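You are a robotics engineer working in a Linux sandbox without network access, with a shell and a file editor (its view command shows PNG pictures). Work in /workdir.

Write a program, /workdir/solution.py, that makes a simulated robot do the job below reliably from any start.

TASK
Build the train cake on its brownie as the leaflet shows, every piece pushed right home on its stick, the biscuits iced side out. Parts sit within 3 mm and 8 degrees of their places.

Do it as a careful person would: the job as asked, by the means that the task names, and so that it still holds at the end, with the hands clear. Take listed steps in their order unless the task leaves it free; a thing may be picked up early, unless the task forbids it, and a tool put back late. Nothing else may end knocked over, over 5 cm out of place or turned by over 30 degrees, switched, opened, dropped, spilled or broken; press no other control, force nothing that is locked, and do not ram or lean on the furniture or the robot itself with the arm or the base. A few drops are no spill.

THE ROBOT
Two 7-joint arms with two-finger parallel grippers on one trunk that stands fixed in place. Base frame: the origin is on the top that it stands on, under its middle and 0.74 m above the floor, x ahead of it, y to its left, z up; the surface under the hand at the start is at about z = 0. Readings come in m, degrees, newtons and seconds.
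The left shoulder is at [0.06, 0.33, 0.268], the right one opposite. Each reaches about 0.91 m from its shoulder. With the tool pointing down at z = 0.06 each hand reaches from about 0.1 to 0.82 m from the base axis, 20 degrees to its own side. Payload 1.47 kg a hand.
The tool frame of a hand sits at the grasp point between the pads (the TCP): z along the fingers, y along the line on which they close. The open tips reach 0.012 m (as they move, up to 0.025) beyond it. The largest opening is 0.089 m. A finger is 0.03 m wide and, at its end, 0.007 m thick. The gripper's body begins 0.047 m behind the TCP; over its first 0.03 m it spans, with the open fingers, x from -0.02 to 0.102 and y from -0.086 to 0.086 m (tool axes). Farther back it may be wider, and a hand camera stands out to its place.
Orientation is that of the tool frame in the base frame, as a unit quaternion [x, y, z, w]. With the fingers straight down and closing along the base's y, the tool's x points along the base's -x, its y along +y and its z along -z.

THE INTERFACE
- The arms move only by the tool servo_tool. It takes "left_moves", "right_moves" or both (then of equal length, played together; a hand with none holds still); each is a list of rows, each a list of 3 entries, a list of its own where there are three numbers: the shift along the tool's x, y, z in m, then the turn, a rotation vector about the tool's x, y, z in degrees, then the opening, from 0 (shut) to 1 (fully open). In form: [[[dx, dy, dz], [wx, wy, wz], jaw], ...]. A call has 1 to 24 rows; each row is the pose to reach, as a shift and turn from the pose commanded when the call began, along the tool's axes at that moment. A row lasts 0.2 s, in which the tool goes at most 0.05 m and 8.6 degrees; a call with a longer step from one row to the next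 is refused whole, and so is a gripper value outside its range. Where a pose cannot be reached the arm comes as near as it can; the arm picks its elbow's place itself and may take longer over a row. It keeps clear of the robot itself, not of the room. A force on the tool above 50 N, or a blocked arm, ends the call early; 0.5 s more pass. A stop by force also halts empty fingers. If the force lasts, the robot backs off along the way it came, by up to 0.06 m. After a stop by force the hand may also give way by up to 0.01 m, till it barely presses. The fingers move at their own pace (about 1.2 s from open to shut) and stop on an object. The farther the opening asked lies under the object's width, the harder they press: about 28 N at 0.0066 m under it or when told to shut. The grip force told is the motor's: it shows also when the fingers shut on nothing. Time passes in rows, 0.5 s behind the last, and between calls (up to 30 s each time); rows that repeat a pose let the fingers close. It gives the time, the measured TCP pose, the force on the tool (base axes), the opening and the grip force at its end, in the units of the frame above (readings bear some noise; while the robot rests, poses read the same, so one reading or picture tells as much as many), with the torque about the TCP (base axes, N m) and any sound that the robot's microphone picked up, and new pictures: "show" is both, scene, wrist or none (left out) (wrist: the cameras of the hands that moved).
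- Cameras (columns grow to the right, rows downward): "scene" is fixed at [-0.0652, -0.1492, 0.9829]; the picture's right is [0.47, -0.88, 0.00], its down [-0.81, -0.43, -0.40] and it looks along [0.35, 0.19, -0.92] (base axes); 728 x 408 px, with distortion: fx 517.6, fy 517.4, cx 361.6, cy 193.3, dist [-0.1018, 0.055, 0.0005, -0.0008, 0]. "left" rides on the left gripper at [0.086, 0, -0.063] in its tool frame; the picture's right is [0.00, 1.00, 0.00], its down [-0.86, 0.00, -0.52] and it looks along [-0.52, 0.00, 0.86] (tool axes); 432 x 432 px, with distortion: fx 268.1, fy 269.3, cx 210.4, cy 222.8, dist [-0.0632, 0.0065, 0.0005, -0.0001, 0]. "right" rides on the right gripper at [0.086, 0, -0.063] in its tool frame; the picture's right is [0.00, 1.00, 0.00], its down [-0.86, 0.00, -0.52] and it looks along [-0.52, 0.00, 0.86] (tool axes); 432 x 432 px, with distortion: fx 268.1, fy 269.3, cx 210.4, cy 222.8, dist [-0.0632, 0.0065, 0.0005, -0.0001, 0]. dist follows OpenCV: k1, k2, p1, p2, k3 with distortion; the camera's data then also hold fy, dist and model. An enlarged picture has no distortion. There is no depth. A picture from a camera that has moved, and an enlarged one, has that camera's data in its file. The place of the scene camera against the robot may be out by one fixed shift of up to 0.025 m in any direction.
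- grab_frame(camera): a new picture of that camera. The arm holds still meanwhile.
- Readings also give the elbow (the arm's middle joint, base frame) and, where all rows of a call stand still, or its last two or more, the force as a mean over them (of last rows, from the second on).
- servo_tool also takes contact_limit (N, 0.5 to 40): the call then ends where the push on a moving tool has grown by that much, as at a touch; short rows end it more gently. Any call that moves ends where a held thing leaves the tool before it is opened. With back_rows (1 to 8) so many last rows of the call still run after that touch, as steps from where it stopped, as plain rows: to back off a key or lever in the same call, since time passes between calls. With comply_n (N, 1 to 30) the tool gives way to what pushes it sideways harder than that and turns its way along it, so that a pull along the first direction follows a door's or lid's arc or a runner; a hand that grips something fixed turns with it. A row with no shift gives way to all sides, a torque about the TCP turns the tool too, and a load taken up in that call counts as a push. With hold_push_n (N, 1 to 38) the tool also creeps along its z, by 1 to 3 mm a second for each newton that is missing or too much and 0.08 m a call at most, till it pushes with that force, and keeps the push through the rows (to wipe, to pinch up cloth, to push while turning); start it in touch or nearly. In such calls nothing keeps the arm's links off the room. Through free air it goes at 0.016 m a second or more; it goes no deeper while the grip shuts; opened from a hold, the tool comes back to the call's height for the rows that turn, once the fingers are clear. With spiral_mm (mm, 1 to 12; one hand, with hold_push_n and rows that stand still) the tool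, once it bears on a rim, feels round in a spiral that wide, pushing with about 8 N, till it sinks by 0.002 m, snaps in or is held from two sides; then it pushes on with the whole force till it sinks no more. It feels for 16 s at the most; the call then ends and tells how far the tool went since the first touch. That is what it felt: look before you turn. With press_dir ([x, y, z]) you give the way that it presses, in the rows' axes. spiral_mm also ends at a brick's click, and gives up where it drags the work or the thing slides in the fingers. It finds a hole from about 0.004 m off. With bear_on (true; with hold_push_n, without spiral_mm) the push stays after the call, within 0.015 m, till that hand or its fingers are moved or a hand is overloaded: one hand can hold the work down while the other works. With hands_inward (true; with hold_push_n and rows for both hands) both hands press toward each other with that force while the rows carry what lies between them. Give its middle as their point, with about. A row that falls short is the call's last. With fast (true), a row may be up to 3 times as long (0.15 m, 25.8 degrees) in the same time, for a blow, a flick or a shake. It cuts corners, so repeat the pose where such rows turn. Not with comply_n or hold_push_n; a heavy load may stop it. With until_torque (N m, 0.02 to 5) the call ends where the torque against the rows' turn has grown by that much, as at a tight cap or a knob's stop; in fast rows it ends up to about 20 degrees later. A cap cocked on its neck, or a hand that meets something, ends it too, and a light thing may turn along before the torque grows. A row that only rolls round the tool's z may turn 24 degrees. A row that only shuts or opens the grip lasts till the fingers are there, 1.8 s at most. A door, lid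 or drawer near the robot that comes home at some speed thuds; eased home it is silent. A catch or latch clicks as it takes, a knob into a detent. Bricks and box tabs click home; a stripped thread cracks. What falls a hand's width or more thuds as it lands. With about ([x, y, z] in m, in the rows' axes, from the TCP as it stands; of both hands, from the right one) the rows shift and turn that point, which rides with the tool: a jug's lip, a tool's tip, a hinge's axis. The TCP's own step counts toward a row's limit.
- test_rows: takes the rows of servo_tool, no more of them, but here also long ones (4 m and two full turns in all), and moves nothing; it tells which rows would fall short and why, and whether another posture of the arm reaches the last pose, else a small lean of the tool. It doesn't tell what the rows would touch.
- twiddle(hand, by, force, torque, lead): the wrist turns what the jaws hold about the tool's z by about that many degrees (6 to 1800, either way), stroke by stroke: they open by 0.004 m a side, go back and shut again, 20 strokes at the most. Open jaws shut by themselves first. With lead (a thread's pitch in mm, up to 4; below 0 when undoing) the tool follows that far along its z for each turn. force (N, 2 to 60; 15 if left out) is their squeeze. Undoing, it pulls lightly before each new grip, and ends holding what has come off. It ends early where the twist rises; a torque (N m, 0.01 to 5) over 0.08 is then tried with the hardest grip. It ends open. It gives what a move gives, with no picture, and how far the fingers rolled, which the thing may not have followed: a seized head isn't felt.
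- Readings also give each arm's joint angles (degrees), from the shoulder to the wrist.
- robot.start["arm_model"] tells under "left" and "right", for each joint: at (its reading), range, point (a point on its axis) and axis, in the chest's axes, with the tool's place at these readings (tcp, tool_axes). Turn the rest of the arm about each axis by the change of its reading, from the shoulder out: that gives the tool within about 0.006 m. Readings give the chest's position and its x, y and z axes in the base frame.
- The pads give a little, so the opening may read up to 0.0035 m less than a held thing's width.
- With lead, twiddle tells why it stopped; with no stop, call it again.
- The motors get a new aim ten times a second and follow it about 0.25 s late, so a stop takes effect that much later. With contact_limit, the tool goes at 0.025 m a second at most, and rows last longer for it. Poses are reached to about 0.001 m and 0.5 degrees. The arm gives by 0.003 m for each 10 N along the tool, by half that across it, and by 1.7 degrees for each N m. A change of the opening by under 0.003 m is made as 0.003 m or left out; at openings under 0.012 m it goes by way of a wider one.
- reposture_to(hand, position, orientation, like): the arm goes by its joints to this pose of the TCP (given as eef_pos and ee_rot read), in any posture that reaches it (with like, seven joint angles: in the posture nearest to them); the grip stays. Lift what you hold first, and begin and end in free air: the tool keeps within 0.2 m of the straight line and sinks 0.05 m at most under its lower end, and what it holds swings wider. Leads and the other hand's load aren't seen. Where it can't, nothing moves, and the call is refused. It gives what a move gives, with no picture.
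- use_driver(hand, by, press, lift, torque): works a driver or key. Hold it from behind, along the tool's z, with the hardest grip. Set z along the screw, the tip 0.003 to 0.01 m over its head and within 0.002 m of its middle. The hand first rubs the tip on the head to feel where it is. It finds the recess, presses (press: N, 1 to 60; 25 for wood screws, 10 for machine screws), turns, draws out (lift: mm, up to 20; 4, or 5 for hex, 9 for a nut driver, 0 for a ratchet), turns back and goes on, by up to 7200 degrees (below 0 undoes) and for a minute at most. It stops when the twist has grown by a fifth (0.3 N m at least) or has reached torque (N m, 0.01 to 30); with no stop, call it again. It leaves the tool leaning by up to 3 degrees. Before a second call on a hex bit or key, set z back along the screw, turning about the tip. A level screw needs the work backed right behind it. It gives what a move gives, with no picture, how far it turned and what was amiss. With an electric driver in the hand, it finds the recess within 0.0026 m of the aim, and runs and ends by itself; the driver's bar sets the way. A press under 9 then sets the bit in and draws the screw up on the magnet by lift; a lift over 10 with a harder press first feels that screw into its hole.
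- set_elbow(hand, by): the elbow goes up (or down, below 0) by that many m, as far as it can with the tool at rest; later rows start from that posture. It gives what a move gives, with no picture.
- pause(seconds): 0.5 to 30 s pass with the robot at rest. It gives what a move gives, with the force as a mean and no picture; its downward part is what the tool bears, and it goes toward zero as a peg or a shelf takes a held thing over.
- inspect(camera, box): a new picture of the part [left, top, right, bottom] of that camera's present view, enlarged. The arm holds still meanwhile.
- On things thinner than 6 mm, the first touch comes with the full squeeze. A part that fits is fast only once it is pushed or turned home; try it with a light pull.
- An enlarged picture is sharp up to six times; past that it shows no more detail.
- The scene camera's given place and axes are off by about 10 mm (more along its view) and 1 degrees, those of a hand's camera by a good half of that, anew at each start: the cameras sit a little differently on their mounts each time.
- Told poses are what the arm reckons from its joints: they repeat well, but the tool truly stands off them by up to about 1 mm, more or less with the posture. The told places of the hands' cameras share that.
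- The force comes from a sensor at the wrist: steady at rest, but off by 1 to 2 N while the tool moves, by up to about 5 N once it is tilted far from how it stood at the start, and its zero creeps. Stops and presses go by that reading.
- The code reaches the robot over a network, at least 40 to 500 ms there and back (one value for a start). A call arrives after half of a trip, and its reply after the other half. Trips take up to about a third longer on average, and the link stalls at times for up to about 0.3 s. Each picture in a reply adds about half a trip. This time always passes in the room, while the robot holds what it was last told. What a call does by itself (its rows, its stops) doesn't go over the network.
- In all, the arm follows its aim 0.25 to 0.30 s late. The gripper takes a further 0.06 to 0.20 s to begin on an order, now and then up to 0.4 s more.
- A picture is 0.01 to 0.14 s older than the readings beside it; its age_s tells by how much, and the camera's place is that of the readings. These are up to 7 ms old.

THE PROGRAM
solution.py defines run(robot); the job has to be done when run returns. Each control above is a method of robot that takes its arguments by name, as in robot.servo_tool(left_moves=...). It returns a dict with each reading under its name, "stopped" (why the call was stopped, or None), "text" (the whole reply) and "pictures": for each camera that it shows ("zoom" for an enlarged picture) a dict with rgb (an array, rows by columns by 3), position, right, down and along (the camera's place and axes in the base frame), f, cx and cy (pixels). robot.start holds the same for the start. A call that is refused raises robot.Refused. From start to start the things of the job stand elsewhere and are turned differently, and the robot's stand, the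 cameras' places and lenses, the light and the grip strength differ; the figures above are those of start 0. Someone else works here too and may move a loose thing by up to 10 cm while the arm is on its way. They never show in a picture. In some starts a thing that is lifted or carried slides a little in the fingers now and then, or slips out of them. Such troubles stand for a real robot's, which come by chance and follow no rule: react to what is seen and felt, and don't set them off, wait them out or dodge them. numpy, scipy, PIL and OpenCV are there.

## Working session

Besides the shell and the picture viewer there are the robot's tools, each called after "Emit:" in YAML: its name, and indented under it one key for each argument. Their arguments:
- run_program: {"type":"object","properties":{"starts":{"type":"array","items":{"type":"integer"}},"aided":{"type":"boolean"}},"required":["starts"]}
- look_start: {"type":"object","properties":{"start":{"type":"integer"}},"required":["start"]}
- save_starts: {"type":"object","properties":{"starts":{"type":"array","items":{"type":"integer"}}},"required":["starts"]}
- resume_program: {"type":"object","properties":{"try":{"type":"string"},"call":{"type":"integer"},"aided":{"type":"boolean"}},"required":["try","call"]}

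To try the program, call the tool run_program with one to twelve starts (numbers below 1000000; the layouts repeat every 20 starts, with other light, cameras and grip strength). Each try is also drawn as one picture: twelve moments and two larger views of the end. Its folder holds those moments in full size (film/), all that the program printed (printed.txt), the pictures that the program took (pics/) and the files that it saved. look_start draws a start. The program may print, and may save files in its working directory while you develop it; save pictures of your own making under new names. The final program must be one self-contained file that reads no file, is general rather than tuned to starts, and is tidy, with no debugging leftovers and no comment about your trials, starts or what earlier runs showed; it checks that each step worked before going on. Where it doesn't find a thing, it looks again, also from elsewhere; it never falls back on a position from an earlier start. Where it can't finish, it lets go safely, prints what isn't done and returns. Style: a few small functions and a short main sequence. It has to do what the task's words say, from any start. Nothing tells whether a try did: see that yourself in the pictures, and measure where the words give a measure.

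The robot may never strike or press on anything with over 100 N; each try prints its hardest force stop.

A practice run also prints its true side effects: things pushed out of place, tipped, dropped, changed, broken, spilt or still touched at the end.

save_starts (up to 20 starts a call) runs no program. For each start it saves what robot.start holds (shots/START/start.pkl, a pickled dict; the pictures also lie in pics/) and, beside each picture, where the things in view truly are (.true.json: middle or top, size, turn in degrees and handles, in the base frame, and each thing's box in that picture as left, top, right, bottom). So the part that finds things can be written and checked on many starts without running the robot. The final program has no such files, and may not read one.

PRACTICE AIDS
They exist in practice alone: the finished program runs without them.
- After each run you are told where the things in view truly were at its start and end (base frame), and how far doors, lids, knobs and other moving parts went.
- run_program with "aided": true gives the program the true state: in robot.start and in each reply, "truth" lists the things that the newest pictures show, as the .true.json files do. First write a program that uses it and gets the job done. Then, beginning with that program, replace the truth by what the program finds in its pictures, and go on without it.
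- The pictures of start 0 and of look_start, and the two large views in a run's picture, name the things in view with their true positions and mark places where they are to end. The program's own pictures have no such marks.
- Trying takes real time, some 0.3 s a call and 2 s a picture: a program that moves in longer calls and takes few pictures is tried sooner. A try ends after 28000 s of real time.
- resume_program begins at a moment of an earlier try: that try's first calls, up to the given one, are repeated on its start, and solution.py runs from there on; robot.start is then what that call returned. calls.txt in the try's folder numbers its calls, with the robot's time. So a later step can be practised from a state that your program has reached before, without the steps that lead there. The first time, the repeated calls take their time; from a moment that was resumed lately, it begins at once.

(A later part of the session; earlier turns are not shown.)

```bash
cd /workdir && ls && wc -l src/*.py && cat build.sh && cat src/a_geometry.py src/b_things.py
```

```text
__pycache__
build.sh
ch.pkl
ch2.pkl
debug.py
dev.py
dev_collect.py
dg.py
ed.py
eyes.pkl
geo.py
gr.py
ih.py
ih2.py
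ihl.py
lib0.py
lib1.py
lib2.py
m.py
m2.py
m3.py
m4.py
m5.py
measure.py
mont.py
parts0.py
pics
rp.py
runs
shots
solution.py
src
st.py
start0
t1.py
t10.py
t11.py
t12.py
t13.py
t14.py
t15.py
t16.py
t17.py
t18.py
t19.py
t2.py
t20.py
t21.py
t22.py
t23.py
t24.py
t25.py
t26.py
t27.py
t28.py
t29.py
t3.py
t30.py
t31.py
t32.py
t33.py
t3s.py
t4.py
t5.py
t6.py
t7.py
t8.py
t9.py
v
x1.py
x2.py
x20.py
x3.py
x4.py
x5.py
x6.py
x_funnel.py
x_grip.py
x_stuck.py
xbuild.sh
xlib.py
  165 src/a_geometry.py
  285 src/b_things.py
  295 src/c_vision.py
  171 src/d_arm.py
  213 src/e_scene.py
  130 src/f_plan.py
  380 src/g_job.py
 1639 total
#!/bin/bash
cd /workdir; cat src/*.py debug.py $1 > solution.py; python -c "import ast;ast.parse(open('solution.py').read())"
"""Builds the train cake: finds each piece with the hand cameras, pushes it home on its stick and checks it."""
import collections
import contextlib
import functools
import itertools

import cv2
import numpy as np
from scipy.spatial.transform import Rotation

MM = 0.001
FULL_OPENING = 0.0888
CAMERA = np.array([0.086, 0, -0.063])  # in the tool's frame
EX, EY, EZ = np.eye(3)


# ---------------------------------------------------------------- poses and solids

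def unit(v):
    return v / np.maximum(np.linalg.norm(v, axis=-1, keepdims=True), 1e-12)


def across(axis):
    """Two unit vectors square to an axis and to each other."""
    u = unit(np.cross(axis, EZ if abs(axis[2]) < 0.9 else EX))
    return u, np.cross(axis, u)


def pose(position, axes=np.eye(3)):
    T = np.eye(4)
    T[:3, :3], T[:3, 3] = axes, position
    return T


def shift(*mm):
    return pose(np.ravel(mm) * MM)


def turn(axis, degrees):
    return pose(0, Rotation.from_rotvec(axis * np.radians(degrees)).as_matrix())


def lifted(T, height):
    return pose(EZ * height) @ T


def upright(T):
    """The pose set flat on the table."""
    return pose(T[:3, 3] * [1, 1, 0]) @ turn(EZ, np.degrees(np.arctan2(T[1, 0], T[0, 0])))


def apply(T, points):
    return points @ T[:3, :3].T + T[:3, 3]


def rotvec(axes):
    return Rotation.from_matrix(axes).as_rotvec()


def apart(A, B):
    """How far two poses lie apart, in m and degrees."""
    cosine = (np.trace(A[:3, :3].T @ B[:3, :3]) - 1) / 2
    return np.linalg.norm(A[:3, 3] - B[:3, 3]), np.degrees(np.arccos(np.clip(cosine, -1, 1)))


def spaced(length, step):
    """Fractions that spread points evenly along a length."""
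    n = max(2, round(length / step))
    return (np.arange(n)[:, None] + 0.5) / n


inv = np.linalg.inv


class Shape:
    """Painted boxes and cones, given in mm, with points along their edges. A smooth shape shows its outline only."""

    def __init__(self, step, smooth=False):
        self.step, self.smooth, self.boxes, self.cones, self.edges = step * MM, smooth, [], [], []
        self.low, self.high = np.full(3, np.inf), np.full(3, -np.inf)

    def grow(self, low, high):
        self.low, self.high = np.minimum(self.low, low), np.maximum(self.high, high)
        self.centre, self.radius = (self.low + self.high) / 2, np.linalg.norm(self.high - self.low) / 2

    def box(self, a, b, paint):
        low, high = np.minimum(a, b) * MM, np.maximum(a, b) * MM
        self.boxes.append((low, high, paint))
        self.grow(low, high)
        size = high - low
        for axis in np.flatnonzero(size > 2.1 * MM):
            ends = [{0} if i == axis else {0, 1} if size[i] > 1.2 * MM else {0.5} for i in range(3)]
            t = spaced(size[axis], self.step)
            for corner in itertools.product(*ends):
                self.edges.append((low + (corner + t * np.eye(3)[axis]) * size, np.eye(3)[axis] + 0 * t))

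    def lathe(self, origin, axis, profile, paint, rims=()):
        """A body of revolution from (height, radius) pairs; rims are the pairs that show as an edge."""
        origin, profile = np.array(origin) * MM, np.array(profile) * MM
        for (h0, r0), (h1, r1) in zip(profile, profile[1:]):
            self.cones.append((origin + h0 * axis, axis, h1 - h0, r0, r1, paint))
        for h, r in profile:
            self.grow(origin + h * axis - r * (1 - abs(axis)), origin + h * axis + r * (1 - abs(axis)))
        u, v = across(axis)
        for h, r in profile[list(rims)]:
            t = 2 * np.pi * spaced(max(2 * np.pi * r, 10 * self.step), self.step)
            self.edges.append((origin + h * axis + r * (np.cos(t) * u + np.sin(t) * v), np.cos(t) * v - np.sin(t) * u))

    def outline(self, eye):
        """Points and directions of all edges and of the cones' silhouettes, as seen from eye."""
        edges = list(self.edges)
        for origin, axis, length, r0, r1, _ in self.cones:
            height = (eye - origin) @ axis
            out = eye - origin - height * axis
            c = (r0 + (r1 - r0) * height / length) / max(np.linalg.norm(out), 1e-9)
            if length > 1.4 * MM and abs(c) < 0.98:
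                t = spaced(length, self.step)
                for sign in (1, -1):
                    side = c * unit(out) + sign * np.sqrt(1 - c * c) * np.cross(axis, unit(out))
                    run = length * axis + (r1 - r0) * side
                    edges.append((origin + r0 * side + t * run, unit(run) + 0 * t))
        return [np.concatenate(part) for part in zip(*edges)]

    def cast(self, eye, rays):
        """For each ray from eye: how many of its lengths away it first meets the shape, and the paint there."""
        depth, paints = np.full(len(rays), np.inf), np.full(len(rays), '', 'U8')

        def meet(t, hit, paint):
            hit = hit & (t > 0) & (t < depth)
            depth[hit], paints[hit] = t[hit], paint

        with np.errstate(all='ignore'):
            for low, high, paint in self.boxes:
                a, b = (low - eye)[:, None] / rays.T, (high - eye)[:, None] / rays.T
                near, far = np.minimum(a, b), np.maximum(a, b)
                near = np.maximum(np.maximum(near[0], near[1]), near[2])
                meet(near, (near < far[0]) & (near < far[1]) & (near < far[2]), paint)
            squared = (rays * rays).sum(1)
            for origin, axis, length, r0, r1, paint in self.cones:
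                eye_h, ray_h, slope = (eye - origin) @ axis, rays @ axis, (r1 - r0) / length
                out, eye_r = eye - origin - eye_h * axis, r0 + slope * eye_h
                a, b, c = squared - ray_h ** 2, rays @ out, out @ out
                A, B = a - (slope * ray_h) ** 2, b - eye_r * slope * ray_h
                t = (-B - np.sqrt(B * B - A * (c - eye_r ** 2))) / A
                meet(t, abs(eye_h + t * ray_h - length / 2) <= length / 2, paint)
                for h, r in ((0, r0), (length, r1)):
                    t = (h - eye_h) / ray_h
                    meet(t, (a * t + 2 * b) * t + c <= r * r, paint)
        return depth, paints

    def distance(self, points):
        """How far points lie outside the shape (below 0: inside). Mere markings are left out."""
        def outside(*beyond):
            return np.sqrt(sum(np.maximum(b, 0) ** 2 for b in beyond)) + np.minimum(np.maximum.reduce(beyond), 0)

        found = [outside(*(abs(points - (low + high) / 2) - (high - low) / 2).T)
                 for low, high, _ in self.boxes if min(high - low) > 1.1 * MM]
        for origin, axis, length, r0, r1, _ in self.cones:
            if length > 1.1 * MM:
                h = (points - origin) @ axis
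                r = np.sqrt(np.maximum(((points - origin) ** 2).sum(1) - h * h, 0))
                found.append(outside(abs(h - length / 2) - length / 2, r - np.interp(h, (0, length), (r0, r1))))
        return np.minimum.reduce(found)


# ---------------------------------------------------------------- what the things look like

def add_stick(shape, foot, axis, length, paint='white'):
    shape.lathe(foot, axis, [(0, 3), (length - 4.2, 3), (length, 1.2)], paint, [2])


def add_spot(shape, middle, axis, radius, paint='dark', height=0.05):
    shape.lathe(middle, axis, [(0, radius), (height, radius)], paint, [1])


def chassis_shape():
    """The brownie on its blue track; x points to the train's front, the origin lies on the table."""
    s = Shape(3)
    s.box([-119.2, -74.5, 0], [119.2, 74.5, 12], 'blue')
    for x in range(-105, 106, 30):
        s.box([x - 5, -66, 11.8], [x + 5, 66, 12.4], 'tan')
    s.box([-92.7, -32.9, 25], [84.6, 32.9, 55.6], 'brown')
    for side in (1, -1):
        for x, z in ((47, 36.4), (-57, 42.4)):
            s.lathe([x, side * 32.9, z], side * EY, [(0, 6.8), (4.8, 6.8)], 'white', [0, 1])
            add_stick(s, [x, side * 37.7, z], side * EY, 16.3)
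        add_stick(s, [84.6, side * 21, 38.1], EX, 19.4)
        add_stick(s, [-60, side * 16, 55.6], EZ, 81.4)
        add_stick(s, [25 + side * 27, 0, 55.6], EZ, 22.4)
    return s


def disc_shape(radius, half, paint, icing=None):
    """A biscuit or ring sweet; z points out of the iced side."""
    s = Shape(2)
    profile = [(-half, radius - 1.2), (1.2 - half, radius), (half - 1.2, radius), (half, radius - 1.2)]
    s.lathe([0, 0, 0], EZ, profile, paint, range(4))
    add_spot(s, [0, 0, -half], -EZ, 4.2, 'hole')
    if icing:
        add_spot(s, [0, 0, half], EZ, radius - (3.5 if icing == 'red' else 3), icing, 0.7)
        add_spot(s, [0, 0, half + 0.7], EZ, 4.55, 'hole')
    else:
        add_spot(s, [0, 0, half], EZ, 4.2, 'hole')
    return s


def boiler_shape():
    s = Shape(2.5)
    s.lathe([0, 0, 0], EX, [(-52, 27), (52, 27)], 'green', [0, 1])
    for x in (-46, 0, 46):
        s.lathe([x, 0, 0], EX, [(-2.1, 27.6), (2.1, 27.6)], 'yellow', [0, 1])
    for end in (1, -1):
        add_spot(s, [end * 52, 0, 0], end * EX, 22.4, 'tan', 0.3)
        add_spot(s, [end * 27, 0, 26.7], EZ, 3.35, height=0.35)
    add_stick(s, [52, 0, 2], EX, 16)
    return s


def cab_shape():
    s = Shape(2.5)
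    s.box([-25.55, -27.75, 0], [25.55, 27.75, 67.6], 'red')
    for side in (1, -1):
        add_spot(s, [0, side * 16, 67.6], EZ, 3.7)
        for inset, proud, paint in ((0, 1, 'yellow'), (1.9, 1.05, 'glass')):
            s.box([side * 25.55, inset - 18.8, 39.5 + inset], [side * (25.55 + proud), 18.8 - inset, 62.6 - inset], paint)
            s.box([inset - 16.9, side * 27.75, 36 + inset], [16.9 - inset, side * (27.75 + proud), 59 - inset], paint)
    return s


def roof_shape():
    s = Shape(2)
    s.box([-27.6, -34.7, 0], [27.6, 34.7, 9.2], 'brown')
    s.lathe([0, 0, 9.2], EZ, [(0, 6.4), (10.8, 6.4), (12.8, 4.9)], 'yellow', [0, 2])
    for side in (1, -1):
        add_spot(s, [0, side * 16, 9.2], EZ, 4)
        s.box([side * 21 - 1, -31, 9.2], [side * 21 + 1, 31, 10.2], 'white')
    return s


def gumdrop_shape():
    s = Shape(1.2, smooth=True)
    s.lathe([0, 0, 0], EZ, [(0, 11.5), (11, 11.5), (18, 8), (20.2, 1.4)], 'orange', range(4))
    add_stick(s, [0, 0, 0], -EZ, 20, 'pale')
    return s


def funnel_shape():
    s = Shape(1.5)
    s.lathe([0, 0, 0], EZ, [(0, 9), (18, 9), (34, 16)], 'wafer', [0])
    s.lathe([0, 0, 0], EZ, [(34, 16.1), (40.2, 16.1)], 'brown', [0, 1])
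    s.cones.append((EZ * 40.2 * MM, EZ, 7 * MM, 12 * MM, 10 * MM, 'white'))
    add_stick(s, [0, 0, 0], -EZ, 20, 'pale')
    return s


def board_shape(side):
    """A cake board with its holders and its block; x points away from the robot."""
    s = Shape(4)
    s.box([-115, -125, 0], [115, 125, 8], 'white')
    for x, y in [(-80, -85 * side), (-80, 0)] + [(-5, -80)] * (side < 0):
        s.box([x - 11, y - 22, 8], [x + 11, y + 22, 16], 'tan')
        s.box([x - 9, y - 10, 16], [x + 9, y + 10, 25], 'tan')
    s.box([-91, 80 * side - 11, 8], [-69, 80 * side + 11, 25], 'tan')
    s.box([59, 85 * side - 16, 8], [91, 85 * side + 16, 32], 'tan')
    add_spot(s, [75, 85 * side, 32], EZ, 3.4)
    return s


def plan_view_shape():
    """The leaflet's picture of the cake from above; x runs up the page from the middle of its foot."""
    s = Shape(3)
    s.box([14, -180, 0], [83, -70, 0.2], 'blue')
    s.box([35, -138, 0], [62, -88, 0.4], 'green')
    s.box([33, -166, 0], [64, -141, 0.4], 'brown')
    return s


def leaflet_shape():
    s = plan_view_shape()
    s.box([0, -210, -3], [305, 210, 0], 'white')
    return s


def stand_shape():
    """The robot's columns and its camera pole, with the room that it keeps round them."""
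    s = Shape(50)
    for x, y, radius, height in ((60, 330, 65, 300), (60, -330, 65, 300), (-25, 0, 35, 900)):
        s.lathe([x, y, 0], EZ, [(0, radius), (height, radius)], 'dark')
    return s


def finger_reach(opening):
    """How far (mm) the fingertips stand beyond the TCP; they swing on a parallelogram."""
    return np.sqrt(58 ** 2 - (opening / 2 - 7) ** 2) - 33


def hand_boxes(opening):
    """The gripper in the tool frame (mm): two corners and the spacing of test points for each box."""
    half, tip = opening / 2, finger_reach(opening)
    finger = [([-15, half, tip - 9], [15, half + 7, tip], 3.5), ([-15, half, tip - 43], [15, half + 14, tip - 9], 5),
              ([-11, half, tip - 56], [11, half + 28, tip - 43], 8), ([-11, 0, -85], [11, min(half + 50, 87), tip - 56], 10)]
    mirrored = [(np.multiply(a, [1, -1, 1]), np.multiply(b, [1, -1, 1]), step) for a, b, step in finger]
    return finger + mirrored + [([-24, -52, -70], [32, 52, -45], 10), ([-45, -52, -150], [37, 52, -70], 18),
                                ([-57, -25, -120], [-30, 25, -80], 14), ([32, -18, -110], [112, 18, -46], 10),
                                ([-40, -40, -270], [40, 40, -150], 30), ([-60, -60, -320], [60, 60, -270], 40)]


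def hand_shape(opening):
    s = Shape(50)
    for a, b, _ in hand_boxes(opening / MM)[:9]:
        s.box(a, b, 'dark')
    return s


@functools.lru_cache
def hand_points(opening):
    """Points all over the hand, and how far each must keep from a thing to stand for its patch."""
    points, margins = [], []
    for a, b, step in hand_boxes(opening / MM):
        grid = np.stack(np.meshgrid(*[np.linspace(p, q, int(abs(p - q) / step) + 2) for p, q in zip(a, b)]), -1)
        skin = np.ones(grid.shape[:3], bool)
        skin[1:-1, 1:-1, 1:-1] = False
        points.append(grid[skin] * MM)
        margins.append(np.full(skin.sum(), 0.3 * step * MM))
    return np.concatenate(points), np.concatenate(margins)


class Thing:
    """A shape at a place."""

    def __init__(self, shape, T, kind=None):
        self.shape, self.T, self.kind = shape, T, kind

    def at(self, T):
        return Thing(self.shape, T, self.kind)

    @property
    def centre(self):
        return apply(self.T, self.shape.centre)

    @property
    def heart(self):
        return apply(self.T, self.kind.heart)

    @property
    def points(self):
        return apply(self.T, self.shape.outline(EZ + EX)[0])

    def overlaps(self, others):
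        return any(other.distance(self.heart[None])[0] < 3 * MM for other in others)

    def cast(self, eye, rays):
        back = inv(self.T)
        return self.shape.cast(apply(back, eye), rays @ back[:3, :3].T)

    def distance(self, points):
        return self.shape.distance(apply(inv(self.T), points))


def grasps(middle, closing, approach, width, leans, offsets, depths, cost=0):
    """Ways to hold a thing at a point (mm): the tool's pose on it, its width there, and how awkward that is.

    The hand leans about the closing line; the point lies an offset beside the pads' middle, a depth from their tips.
    """
    axes = pose(np.array(middle) * MM, np.array([np.cross(closing, approach), closing, approach]).T)
    return [Grasp(axes @ turn(EY, lean) @ turn(EZ, side) @ shift(offset, 0, depth - finger_reach(width)), width * MM,
                  cost + (offset / 10) ** 4 + 0.7 * depths.index(depth))
            for lean, side, offset, depth in itertools.product(leans, (0, 180), offsets, depths)]


def steepness(T):
    """How much from above (up to 1) the hand's camera sees a piece, given the tool's pose on that."""
    return unit(apply(T, CAMERA))[2]


def showing_stick(holds):
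    """Those grasps in which the hand's camera sees a piece's stick; the more from the side, the better."""
    slopes = [steepness(grasp.T) for grasp in holds]
    return [grasp._replace(cost=grasp.cost + 20 * max(0, slope - 0.45)) for grasp, slope in zip(holds, slopes) if slope < 0.8]


def sparing(point, holds):
    """Those grasps in which the pads keep off a point (mm) of the thing."""
    places = [apply(inv(grasp.T), np.array(point) * MM) / MM for grasp in holds]
    return [grasp for grasp, (x, _, z) in zip(holds, places) if abs(x) > 15 or z > finger_reach(grasp.width / MM)]


Grasp = collections.namedtuple('Grasp', 'T width cost')


class Kind:
    """A sort of thing: its shape and telling paint, the ways it may rest, as (turn, height in mm), and be held.

    flip turns it into a pose that looks much the same; twin, into one that is just as good. A soft thing is
    squeezed by just so many mm as hold it without a dent.
    """

    def __init__(self, name, shape, paint, rests, holds=(), flip=None, twin=None, squeeze=None):
        self.name, self.shape, self.paint, self.grasps = name, shape, paint, holds
        self.squeeze, self.soft = squeeze or 4.5, squeeze is not None
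        self.rests = [shift(0, 0, height) @ T for T, height in rests]
        self.flips, self.twins = [[LEVEL] + [T] * (T is not None) for T in (flip, twin)]
        self.round = not shape.boxes and all(axis[2] for _, axis, *_ in shape.cones)
        self.pegged = self.round and self.soft
        self.heart = shape.centre + self.pegged * 10 * MM * EZ

    def alike(self, T, step=15):
        """All poses that are as good as T; round things are spun from where their y lies level."""
        level = np.degrees(np.arctan2(T[2, 1], T[2, 0]))
        spins = [turn(EZ, level + spin) for spin in range(0, 360, step)] if self.round else [LEVEL]
        return [T @ spin @ twin for spin in spins for twin in self.twins]


LEVEL, UPENDED, REVERSED, CROSSWISE = np.eye(4), turn(EX, 180), turn(EZ, 180), turn(EZ, 90)
OFFSETS = (0, 5, -5, 9, -9)


def disc_kind(name, radius, half, paint, icing, holder):
    rests = [(turn(EY, 90), holder), (LEVEL, half + 4), (UPENDED, half + 4), (turn(EY, 90), radius + 4)]
    holds = grasps([0, 0, 0], EY, EX, 2 * radius - 1.4, range(-75, 76, 15), (0, 7, -7, 9.5, -9.5, 12, -12), (11, 7, 4))
    holds += grasps([0, 0, 0], EY, EX, 2 * radius - 1.4, (30, 45, -30, -45), (12.8, -12.8), [2.2], 2)
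    return Kind(name, disc_shape(radius, half, paint, icing), paint, rests, holds,
                **{'flip' if icing else 'twin': UPENDED})


CHASSIS = Kind('brownie', chassis_shape(), 'blue', [(LEVEL, 0)], flip=REVERSED)
LEAFLET = Kind('leaflet', plan_view_shape(), 'blue', [(turn(EY, -60), 0)])
LARGE = disc_kind('large wheel', 27.9, 5, 'tan', 'red', 43)
SMALL = disc_kind('small wheel', 21.9, 5, 'tan', 'red', 37)
RING = disc_kind('ring sweet', 11, 6.5, 'pink', None, 35)
BISCUIT = disc_kind('chocolate biscuit', 24.85, 4.5, 'brown', 'yellow', 40)
BOILER = Kind('boiler', boiler_shape(), 'green', [(LEVEL, 30)], flip=REVERSED, squeeze=4.8, holds=[
    grasp for x in (0, 12, -12, 24, -24) for roll in (0, 15, -15, 30, -30)
    for grasp in grasps([x, 0, 0], turn(EX, roll)[:3, 1], -turn(EX, roll)[:3, 2], 54, range(-30, 31, 15), [0], (11, 6),
                        (x / 16) ** 2)])
CAB = Kind('cab', cab_shape(), 'red', [(LEVEL, 6)], flip=CROSSWISE, twin=REVERSED, squeeze=4.8,
           holds=grasps([0, 0, 67.6], EX, -EZ, 52, (0, 15, -15, 30, -30), (0, 8, -8), (13.5, 11)))
ROOF = Kind('roof', roof_shape(), 'brown', [(LEVEL, 6)], flip=CROSSWISE, twin=REVERSED, holds=[
    grasp for closing, width in ((EY, 69.2), (EX, 55))
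    for grasp in grasps([0, 0, 9.2], closing, -EZ, width, (0, 10, -10), (0, 9, -9), (6.5, 4.5))])
GUMDROP = Kind('gumdrop', gumdrop_shape(), 'orange', [(turn(EY, 93), 15), (LEVEL, 28), (UPENDED, 23)],
               showing_stick(grasps([0, 0, 7], EY, -EZ, 23, (0, 22, 34, *range(45, 151, 15)), OFFSETS, (8, 5, 3, 1.5))),
               flip=shift(0, 0, 18) @ UPENDED, squeeze=4)
FUNNEL = Kind('funnel', funnel_shape(), 'wafer', [(turn(EY, 78), 13), (turn(EY, 105), 28), (UPENDED, 44), (LEVEL, 32)],
              showing_stick(grasps([0, 0, 37], EY, -EZ, 31.5, range(0, 121, 15), OFFSETS, (10, 6))
                            + sparing([0, 0, 17], grasps([0, 0, 6], EY, -EZ, 18, range(60, 151, 15), OFFSETS, (7, 4), 3))),
              squeeze=3)
PLAINEST_FIRST = [BOILER, CAB, LARGE, ROOF, FUNNEL, BISCUIT, SMALL, GUMDROP, RING]
```

```bash
cd /workdir && cat src/c_vision.py src/d_arm.py
```

```text
# ---------------------------------------------------------------- seeing

# Hue, its half width, and the ranges of saturation and value.
PAINTS = {'white': (0, 190, -1, 0.1, 0.28, 9), 'dark': (0, 190, -1, 9, -1, 0.33), 'hole': (0, 190, -1, 9, -1, 0.33),
          'brown': (355, 33, 0.045, 9, -1, 0.68), 'blue': (215, 14, 0.14, 9, 0.1, 9), 'tan': (33, 7.5, 0.11, 9, 0.07, 9),
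          'green': (128, 28, 0.14, 9, 0.08, 9), 'yellow': (54, 16, 0.12, 9, 0.2, 9), 'red': (0, 11, 0.17, 9, 0.15, 9),
          'pink': (338, 22, 0.06, 0.38, 0.42, 9), 'orange': (23.5, 6.5, 0.16, 9, 0.35, 9),
          'wafer': (34, 6, 0.2, 9, 0.07, 9), 'glass': (205, 25, 0.04, 0.45, 0.25, 9), 'pale': (0, 190, -1, 0.4, -1, 9)}


def hues(tones):
    return cv2.cvtColor(np.maximum((tones / 16) ** 2 - 6, 0.5) / 255, cv2.COLOR_RGB2HSV)


def has_paint(hsv, paint):
    """How well colours agree with a paint, from 0 to 1."""
    hue, width, s0, s1, v0, v1 = PAINTS[paint]
    h, s, v = np.moveaxis(hsv, -1, 0)
    margins = [(width - abs((h - hue + 180) % 360 - 180)) / (2 + width / 4),
               (s - s0) * 16, (s1 - s) * 12, (v - v0) * 10, (v1 - v) * 10]
    return np.prod([np.clip(margin + 0.5, 0, 1) for margin in margins], axis=0)


def white_balance(picture):
    """Channel gains that make the commonest colour, that of the table and the boards, grey."""
    rgb = cv2.blur(picture['rgb'][:280], (5, 5)).reshape(-1, 3).astype(float) + 1
    shares = (rgb / rgb.mean(1, keepdims=True))[(rgb.mean(1) > 70) & (rgb.max(1) < 245)]
    return 1 / np.median(shares, axis=0)


def camera_pose(picture):
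    axes = np.array([picture['right'], picture['down'], picture['along']]).T
    return pose(picture['position'], Rotation.from_matrix(axes).as_matrix())


def sample(image, uv):
    rows = uv.reshape(len(uv), -1, 2).astype(np.float32)
    found = cv2.remap(image, rows, None, cv2.INTER_LINEAR, borderMode=cv2.BORDER_REPLICATE)
    return found.reshape(uv.shape[:-1] + image.shape[2:])


class View:
    """A picture of a hand camera, freed of distortion and colour cast, with the hand that stands in it."""

    def __init__(self, picture, eye, balance, hand):
        rgb, self.f, self.middle = picture['rgb'], picture['f'], np.array([picture['cx'], picture['cy']]) - 0.5
        if 'dist' in picture:
            K = np.array([[self.f, 0, self.middle[0]], [0, self.f, self.middle[1]], [0, 0, 1]])
            told = K + np.diag([0, picture['fy'] - self.f, 0])
            rgb = cv2.undistort(rgb, told, np.array(picture['dist']), None, K)
        self.tone = cv2.GaussianBlur(np.sqrt(rgb * balance + 6, dtype=np.float32) * 16, (0, 0), 0.7)
        self.told, self.hand, self.masks = camera_pose(picture), hand, {}
        self.T = self.told @ eye

    @property
    def eye(self):
        return self.T[:3, 3]

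    def project(self, points):
        seen = apply(inv(self.T), points)
        return self.middle + self.f * seen[..., :2] / np.maximum(seen[..., 2:], MM)

    def painted(self, paint, uv):
        """How well the picture agrees with a paint at these pixels, from 0 to 1."""
        if paint not in self.masks:
            self.masks[paint] = (255 * has_paint(hues(self.tone), paint)).astype(np.uint8)
        return sample(self.masks[paint], uv) / 255

    def frames(self, uv):
        return ((uv > 4) & (uv < np.array(self.tone.shape[1::-1]) - 5)).all(-1)

    def shows(self, points, others):
        """Which points lie in the picture, hidden neither by the hand nor by the other things."""
        shown = self.frames(self.project(points))
        for thing in [*self.hand, *others]:
            rays, toward = points - self.eye, thing.centre - self.eye
            near = shown & (toward @ toward - (unit(rays) @ toward) ** 2 < thing.shape.radius ** 2)
            if near.any():
                shown[near] = thing.cast(self.eye, rays[near])[0] > 0.995
        return shown


def visible_edges(thing, view, others):
    """The thing's edge points that a view shows, their directions, and the paints on either side."""
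    points, tangents = thing.shape.outline(apply(inv(thing.T), view.eye))
    points, tangents = apply(thing.T, points), tangents @ thing.T[:3, :3].T
    sideways = np.cross(unit(points - view.eye), tangents)
    keep = view.shows(points, others) & (np.linalg.norm(sideways, axis=1) > 0.3)
    points, tangents, sideways = points[keep], tangents[keep], unit(sideways[keep]) * 0.4 * MM
    (near, left), (far, right) = [thing.cast(view.eye, unit(points + s - view.eye)) for s in (-sideways, sideways)]
    keep = np.maximum(near, far) > np.linalg.norm(points - view.eye, axis=1) - 1.2 * MM
    keep &= (left != right) | (not thing.shape.smooth)
    return points[keep], tangents[keep], left[keep], right[keep]


def match_edges(view, points, tangents, left, right, reach):
    """Looks across each edge point for the step between its paints. Gives directions, offsets (px) and weights."""
    uv = view.project(points)
    along = unit(view.project(points + 1e-4 * tangents) - uv)
    normal = along[:, ::-1] * [-1, 1]
    span = max(2, reach * view.f / np.median(np.linalg.norm(points - view.eye, axis=1)))
    steps = np.arange(-int(2 * span) - 6, int(2 * span) + 7) / 2
    lines = uv[:, None] + steps[:, None] * normal[:, None]
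    tones = sum(sample(view.tone, lines + k * along[:, None]) for k in (-1.5, 0, 1.5)) / 3
    hsv, agree = hues(tones), np.zeros((len(uv), len(steps) - 8))
    for paint in {*left, *right} - {''}:
        i = (left == paint) | (right == paint)
        mask, on_left, on_right = has_paint(hsv[i], paint), (left[i] == paint)[:, None], (right[i] == paint)[:, None]
        before, after = mask[:, :-8], mask[:, 8:]
        agree[i] += (1 * on_left - on_right) * (before - after) + 0.3 * before * after * (on_left & on_right | (paint == 'pale'))
    agree = np.clip(agree, -0.12, 1) + 0.15
    slope = np.linalg.norm(tones[:, 4:-2] - tones[:, 2:-4], axis=2)
    a, b, c, steps = slope[:, :-2], slope[:, 1:-1], slope[:, 2:], steps[4:-4]
    merit = np.minimum(b, 25) * agree * ((b >= a) & (b > c)) * np.exp(-0.6 * (steps / span) ** 2)
    best = np.arange(len(uv)), merit.argmax(1)
    offset = steps[best[1]] + 0.25 * (a - c)[best] / np.minimum((a - 2 * b + c)[best], -1e-6)
    weight = np.clip((b[best] - 2) / 8, 0, 1) * (merit[best] > 0) * agree[best]
    return normal, np.where(weight > 0, offset, 0), weight


def edge_misses(thing, view, others, reach):
    """For each edge point: how it moves with the thing and with the camera, its miss (m), weight and agreement."""
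    points, *edges = visible_edges(thing, view, others)
    if len(points) < 5:
        return np.zeros((0, 15))
    normal, offset, weight = match_edges(view, points, *edges, reach)
    seen = apply(inv(view.T), points)
    miss = offset * seen[:, 2] / view.f
    push = np.c_[normal, -(normal * seen[:, :2]).sum(1) / seen[:, 2]]
    outward = push @ view.T[:3, :3].T
    agrees = (weight > 0.1) & ((abs(miss) < 0.6 * MM) | (abs(offset) < 0.7))
    return np.c_[outward, np.cross(points - thing.T[:3, 3], outward), -push, -np.cross(seen, push), miss, weight, agrees]


def fit(thing, views, others, doubt, reaches, axes=np.eye(3), calibrate=False):
    """Moves a thing till its edges lie on those in the views. Gives it and the share of edges that agree.

    doubt holds how far it may be off, in mm along and degrees about the axes; reaches, how far (mm) each round
    looks. With calibrate, the camera's place on its hand is fitted too, and the views are moved with it.
    """
    both, prior, T = np.kron(np.eye(2), axes), np.diag([1e3 if calibrate else 1e16] * 12), thing.T
    prior[:6, :6] = both @ np.diag((doubt * np.repeat([MM, np.pi / 180], 3)) ** -2.0) @ both.T
    for reach in np.array(reaches) * MM:
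        table = np.vstack([np.zeros((0, 15))] + [edge_misses(thing.at(T), view, others, reach) for view in views])
        J, (miss, weight, agrees), x = table[:, :12], table[:, 12:].T, np.zeros(12)
        pull = prior @ np.r_[(thing.T - T)[:3, 3], rotvec(thing.T[:3, :3] @ inv(T[:3, :3])), np.zeros(6)]
        for width in np.array([1.5, 0.8, 0.5, 0.4, 0.4]) * reach:
            trust = weight / (1 + ((miss - J @ x) / width) ** 2) ** 2 / max(0.5 * MM, reach / 3) ** 2
            x = np.linalg.solve(prior + J.T @ (J * trust[:, None]), pull + J.T @ (trust * miss))
        T = pose(T[:3, 3] + x[:3], Rotation.from_rotvec(x[3:6]).as_matrix() @ T[:3, :3])
        for view in views * calibrate:
            view.T = view.T @ pose(x[6:9], Rotation.from_rotvec(x[9:]).as_matrix())
    return thing.at(T), agrees.sum() / max(len(agrees), min(len(thing.points) / 4, 100))


def fan(view, thing, n):
    """A square of n by n rays from the camera that covers a thing."""
    grid, (u, v) = np.linspace(-1.15, 1.15, n) * thing.shape.radius, across(unit(thing.centre - view.eye))
    return (thing.centre - view.eye + grid[:, None, None] * u + grid[:, None] * v).reshape(-1, 3)


def right_way_round(thing, views, others):
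    """How much better the colours suit a thing than the same thing flipped, where the two differ; from -1 to 1."""
    rival, votes = thing.at(thing.T @ thing.kind.flips[-1]), [0] * 8
    for view in views:
        rays = fan(view, thing, 120)
        (depth, paints), (_, rivals) = thing.cast(view.eye, rays), rival.cast(view.eye, rays)
        differ = np.flatnonzero((paints != rivals) & (paints != '') & (rivals != ''))
        points = view.eye + rays[differ] * depth[differ, None]
        shown = view.shows(points, others)
        for pair in set(zip(paints[differ][shown], rivals[differ][shown])):
            uv = view.project(points[shown & (paints[differ] == pair[0]) & (rivals[differ] == pair[1])])
            votes.extend(view.painted(pair[0], uv) - view.painted(pair[1], uv))
    return np.mean(votes)


def likeness(thing, views, others, shifts=np.zeros((1, 3))):
    """How well the views' colours agree with the thing, from -1 to 1, for each shift of it."""
    n = 26 if len(shifts) > 1 else 64
    sums = np.zeros((4, len(shifts)))
    for view in views:
        rays = fan(view, thing, n)
        depth, paints = thing.cast(view.eye, rays)
        on = paints != ''
        near = cv2.dilate(on.reshape(n, n).astype(np.uint8), np.ones((n // 7 | 1,) * 2)).ravel() > 0
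        points = view.eye + rays * np.where(on, depth, 1)[:, None]
        shown = near & view.shows(points, others)
        moved = view.project(thing.centre + shifts) - view.project(thing.centre)
        for paint in set(paints[shown]) - {'hole', 'pale'}:
            uv = view.project(points[shown & (paints == paint)]) + moved[:, None]
            weight = view.frames(uv) * (np.mean(paints[on] == paint) ** -0.35 if paint else 1) / n ** 2
            row = 0 if paint else 2
            sums[row] += (weight * view.painted(paint or thing.kind.paint, uv)).sum(1)
            sums[row + 1] += weight.sum(1)
    return sums[0] / (sums[1] + 0.06) - 0.7 * sums[2] / (sums[3] + 0.01)


def refine(guess, views, others):
    """Fits a resting thing from a rough guess, both ways round. Gives the better and its merit, from 0 to 1."""
    reaches = np.clip(0.45 * min(guess.shape.high - guess.shape.low) / MM, 4, 12) * np.array([1, 1, 0.7, 0.5, 0.3])
    reaches = np.r_[reaches, 1.2, 0.7]
    finds = [fit(guess.at(guess.T @ flip), views, others, (8, 8, 3, 4, 4, 15), reaches) for flip in guess.kind.flips]
    finds = [(thing, np.sqrt(quality * max(0, likeness(thing, views, others)[0]))) for thing, quality in finds]
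    finds.sort(key=lambda find: -find[1])
    if len(views) < 5 and finds[0][1] > .3: note('      flips', *[f[1] for f in finds], right_way_round(finds[0][0], views, others))
    close = len(finds) > 1 and finds[1][1] > 0.8 * finds[0][1]
    return finds[1 if close and right_way_round(finds[0][0], views, others) < 0 else 0]


def seeds(kind, rest, views, others, middle, span):
    """The places, within span of the middle, where the views agree best on the kind's paint."""
    centre = apply(rest, kind.heart)
    step = kind.shape.radius / 6
    x, y = np.meshgrid(*[np.arange(m - s, m + s, step) for m, s in zip(middle, span)])
    points = np.c_[x.ravel(), y.ravel(), np.full(x.size, centre[2])]
    painted, seen = np.zeros((2, x.size))
    for view in views:
        uv = view.project(points.reshape(x.shape + (3,)))
        shown = view.shows(points, [])
        painted, seen = painted + shown * view.painted(kind.paint, uv).ravel(), seen + shown
    share = painted / (seen + 0.7)
    for thing in others:
        share[share > 0.1] *= thing.distance(points[share > 0.1]) > 3 * MM
    share = cv2.GaussianBlur(share.reshape(x.shape), (0, 0), 2.2)
    peaks = np.flatnonzero((share == cv2.dilate(share, np.ones((7, 7)))) & (share > 0.08))
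    return points[peaks[np.argsort(-share.flat[peaks])[:12]]]


def facing(views, point, count):
    """The views that show a point best."""
    framing = [view for view in views if view.shows(point[None], [])[0]]
    return sorted(framing, key=lambda view: np.linalg.norm(view.eye - point))[:count]


def likeliest(guess, views, yaws, step):
    """The turn and shift of a guess that suits the views' colours best, and its likeness."""
    shifts, tries = np.array(list(itertools.product(range(-4, 5), range(-4, 5), [0]))) * step, []
    for yaw in yaws:
        turned = guess.at(pose(guess.heart) @ turn(EZ, yaw) @ pose(-guess.heart) @ guess.T)
        likes = likeness(turned, views, [], shifts)
        tries.append((turned.at(pose(shifts[likes.argmax()]) @ turned.T), likes.max()))
    return max(tries, key=lambda guess: guess[1])


def search(kind, views, others, middle=(0.38, 0), span=(0.28, 0.58), enough=0.53):
    """Looks for a kind of thing in its ways of resting, till a find has enough merit. Gives the best and its merit.

    A later, less usual way of resting has to suit the views clearly better than an earlier one.
    """
    best = None, 0
    for rest in kind.rests:
        rival = 1.12 * best[1]
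        guesses, yaws = [], range(0, 360, 360 if kind.round and abs(rest[2, 2]) > 0.99 else 20)
        for seed in seeds(kind, rest, views, others, middle, span):
            guess, near = Thing(kind.shape, pose(seed - apply(rest, kind.heart)) @ rest, kind), facing(views, seed, 5)
            guess, _ = likeliest(guess, near, yaws, kind.shape.radius / 7)
            guesses.append(likeliest(guess, near, (-10, -5, 0, 5, 10), kind.shape.radius / 25))
        guesses = [guess for guess, like in sorted(guesses, key=lambda guess: -guess[1])
                   if like > 0.2 and not guess.overlaps(others)]
        for guess in guesses[:4]:
            thing, merit = refine(guess, facing(views, guess.centre, 8), others)
            merit *= np.interp(abs(thing.heart - guess.heart)[2] / MM, (6, 14), (1, 0.7))
            if merit > max(best[1], rival) and not thing.overlaps(others):
                best = thing, merit
        if best[1] > enough:
            break
    return best


def search_brownie(views, others):
    """Looks for the brownie by the outline of its blue track. Gives the best find and its merit."""
    corner, step, finds = np.array([0.05, -0.5, 0.012]), 2 * MM, [(None, 0)]
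    points = corner + step * np.stack(np.meshgrid(range(300), range(500), [0]), -1)[:, :, 0]
    for view in views:
        uv = view.project(points)
        blue = (view.painted('blue', uv) * view.frames(uv) > 0.5).astype(np.uint8)
        blue = cv2.morphologyEx(blue, cv2.MORPH_CLOSE, np.ones((9, 9)))
        for contour in cv2.findContours(blue, cv2.RETR_EXTERNAL, cv2.CHAIN_APPROX_SIMPLE)[0]:
            middle, sides, angle = cv2.minAreaRect(contour)
            if abs(np.sort(sides) * step - (0.149, 0.238)).max() < 0.03:
                T = pose(np.r_[corner[:2] + np.array(middle) * step, 0]) @ turn(EZ, angle + 90 * np.argmax(sides))
                finds.append(refine(Thing(CHASSIS.shape, T, CHASSIS), views, others))
    return max(finds, key=lambda find: find[1])


def find_board(wheel, views, others):
    """The board in whose holder a large wheel stands."""
    x, y, _ = -wheel.T[:3, 2]
    T = pose(wheel.T[:3, 3] * [1, 1, 0]) @ turn(EZ, np.degrees(np.arctan2(y, x))) @ shift(80, 0, 0)
    views = facing(views, T[:3, 3], 8)
    finds = [fit(Thing(board_shape(side), T), views, others, (5, 5, 1, 0.3, 0.3, 4), (8, 6, 4, 3, 2, 1)) for side in (1, -1)]
    board, quality = max(finds, key=lambda find: find[1])
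    return board.at(upright(board.T)), quality


# ---------------------------------------------------------------- the arms

class Trouble(Exception):
    """A step did not go as planned."""


class Moved(Trouble):
    """A thing is no longer where it was seen."""


def hand_pose(position, azimuth, tilt=0):
    """Fingers down, the camera on the side of the azimuth, the hand leaning toward it by tilt."""
    return pose(position) @ turn(EZ, azimuth) @ turn(EY, tilt) @ turn(EX, 180)


def between(A, B, step):
    """Poses on the straight way from A to B, close enough together to be rows."""
    distance, degrees = apart(A, B)
    n = int(max(distance / step, degrees / 8)) + 1
    spin = rotvec(A[:3, :3].T @ B[:3, :3])
    return [pose(A[:3, 3] + (B - A)[:3, 3] * t, A[:3, :3] @ Rotation.from_rotvec(spin * t).as_matrix())
            for t in np.arange(1, n + 1) / n]


class Arm:
    """One arm with its camera. It may carry a load: a thing, held at a pose in the tool's frame."""

    def __init__(self, robot, side):
        self.robot, self.side, self.read = robot, side, robot.start
        self.column = np.array(robot.start['arm_model'][side]['point'][0]) * [1, 1, 0]
        self.sign = np.sign(self.column[1])
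        self.aim, self.jaw = self.T, float(self.get('opening'))
        self.lens = robot.start['pictures'][side]
        self.mount = inv(self.T) @ camera_pose(self.lens)
        self.eye, self.balance = np.eye(4), None
        self.load, self.held, self.width, self.refused = None, None, None, []
        self.parking = hand_pose(self.column + [0.15, self.sign * 0.32, 0.3], self.sign * 60)

    def call(self, control, **arguments):
        try:
            return getattr(self.robot, control)(**arguments)
        except self.robot.Refused as refusal:
            raise Trouble(str(refusal))

    def get(self, name):
        return np.array(self.read[f'{self.side}_{name}'])

    @property
    def T(self):
        return pose(self.get('eef_pos'), Rotation.from_quat(self.get('ee_rot')).as_matrix())

    def gripping(self):
        """Whether the fingers press on something. A light grip may not show in every reading."""
        for _ in range(4):
            if self.get('grasp_force') > 0.6:
                return True
            self.rest()
        return False

    def bulk(self):
        """Points on the hand and its load in the tool's frame, with their margins."""
        points, margins = hand_points(self.jaw)
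        if self.load is None:
            return points, margins
        extra = self.load.at(self.held).points[::4]
        return np.r_[points, extra], np.r_[margins, np.full(len(extra), MM)]

    def strain(self, poses):
        """A rough measure of how awkward each tool pose is for this arm; infinite where it is of no use."""
        x, z, position = poses[..., :3, 0], poses[..., :3, 2], poses[..., :3, 3]
        lean = np.degrees(np.arccos(np.clip(-z[..., 2], -1, 1)))
        out = (position - 0.247 * z - self.column)[..., :2]
        side = (x + x[..., 2:] * (z - EZ) / (1.001 - z[..., 2:]))[..., :2]
        roll = np.degrees(np.arccos(np.clip((unit(side) * unit(out)).sum(-1), -1, 1)))
        out = np.linalg.norm(out, axis=-1)
        strain = (lean / 25) ** 2 + (roll / 125) ** 6 + (np.maximum(0.21 - out, 0) / 0.019) ** 2 + (out / 0.6) ** 4
        berth = np.linalg.norm((position - self.column * [1, -1, 1])[..., :2], axis=-1)
        strain += (np.maximum(0.27 - berth, 0) / 0.025) ** 2
        useless = (lean > 72) | (roll > 165) | (out < 0.17) | (out > 0.72) | (berth < 0.2)
        for T in self.refused:
            useless |= (np.linalg.norm(position - T[:3, 3], axis=-1) < 0.025) & (x @ T[:3, 0] + z @ T[:3, 2] > 1.985)
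        return np.where(useless, np.inf, strain)

    def bearing(self, position):
        x, y, _ = position - self.column
        return turn(EZ, np.degrees(np.arctan2(y, x)))

    def wrist(self, T):
        """The tool's lean and roll as seen from the arm's column; the last joint ends at a half turn of roll."""
        axes = (self.bearing(T[:3, 3]).T @ T)[:3, :3]
        lean = unit(np.cross(-EZ, axes[:, 2])) * np.arccos(np.clip(-axes[2, 2], -1, 1))
        x, y, _ = Rotation.from_rotvec(-lean).apply(axes[:, 0])
        return np.append(lean, np.degrees(np.arctan2(y, x)))

    def route(self, A, B, height):
        """Up from A, across at that height, keeping off the arm's own column, and down to B."""
        ends = np.array([np.r_[T[:2, 3] - self.column[:2], max(T[2, 3], height), self.wrist(T)] for T in (A, B)])
        nearest = min(0.3, *np.hypot(ends[:, 0], ends[:, 1]))
        way = []
        for q in np.linspace(*ends, 7):
            q[:2] *= max(1, nearest / np.hypot(*q[:2]))
            lean = pose(0, Rotation.from_rotvec(q[3:6]).as_matrix())
            way.append(pose(self.column + q[:3]) @ self.bearing(self.column + q[:3]) @ lean @ hand_pose(0, q[6]))
        return way + [B]

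    def rows(self, way):
        rows, last = [], np.zeros(3)
        for S in inv(self.aim) @ np.array(way):
            spin = np.degrees(rotvec(S[:3, :3]))
            last = min(spin, spin - 360 * unit(spin), key=lambda same: np.linalg.norm(same - last))
            rows.append([S[:3, 3].tolist(), last.tolist(), min(self.jaw / FULL_OPENING, 1)])
        return {f'{self.side}_moves': rows}

    def reaches(self, way):
        return 'fall short' not in self.call('test_rows', **self.rows(way))['text']

    def send(self, poses, **options):
        self.read = self.call('servo_tool', **self.rows(poses), **options)
        distance, degrees = apart(self.T, poses[-1])
        stopped = self.read['stopped'] or ('the arm fell short' if distance > 0.008 or degrees > 4 else None)
        self.aim = self.T if stopped else poses[-1]
        if self.load:
            self.load.T = self.T @ self.held
        return stopped

    def move(self, *way, step=None, **options):
        """Goes through the poses and comes to rest. A soft load that only seems to have left is carried on."""
        step = step or (0.025 if self.load else 0.04)
        poses = [T for A, B in zip((self.aim,) + way, way) for T in between(A, B, step)] + [way[-1]] * 2
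        for _ in range(len(poses) + 5):
            part, poses = poses[:24], poses[24:]
            stopped = self.send(part, **options)
            if stopped and 'left the tool' in stopped and (self.load is None or self.gripping()):
                poses = part[np.argmin([np.dot(apart(self.T, T), (400, 1)) for T in part]):] + poses
            elif stopped or not poses:
                break
        if stopped:
            self.refused += [way[-1]] * ('fell short' in stopped)
            raise Trouble(stopped)

    def set_jaw(self, opening):
        self.jaw = min(opening, FULL_OPENING)
        self.send([self.aim])

    def rest(self):
        self.read = self.call('pause', seconds=0.5)

    def look(self, thing=None):
        """A view from the hand's camera; if a thing is given, enlarged round it."""
        if thing is None:
            picture = self.call('grab_frame', camera=self.side)['pictures'][self.side]
        else:
            size, f = self.lens['rgb'].shape[0], self.lens['f']
            x, y, depth = apply(inv(self.T @ self.mount @ self.eye), thing.centre)
            half = int(np.clip(f * (thing.shape.radius + 0.015) / depth, size / 10, size / 2))
            u, v = np.clip([self.lens['cx'] + f * x / depth, self.lens['cy'] + f * y / depth], half, size - half)
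            box = [int(u) - half, int(v) - half, int(u) + half, int(v) + half]
            picture = self.call('inspect', camera=self.side, box=box)['pictures']['zoom']
        if self.balance is None:
            self.balance = white_balance(picture)
        hand = [Thing(hand_shape(float(self.get('opening'))), self.T)]
        if self.load not in (None, thing):
            hand.append(self.load.at(self.load.T))
        return View(picture, self.eye, self.balance, hand)

    def viewpoint(self, target, azimuth, tilt, distance):
        """The tool pose that shows the target in the part of the picture which the fingers leave free."""
        T = hand_pose(0, azimuth, tilt)
        return pose(target - apply(T @ self.mount, unit(np.array([0, -0.23, 1])) * distance)) @ T
```

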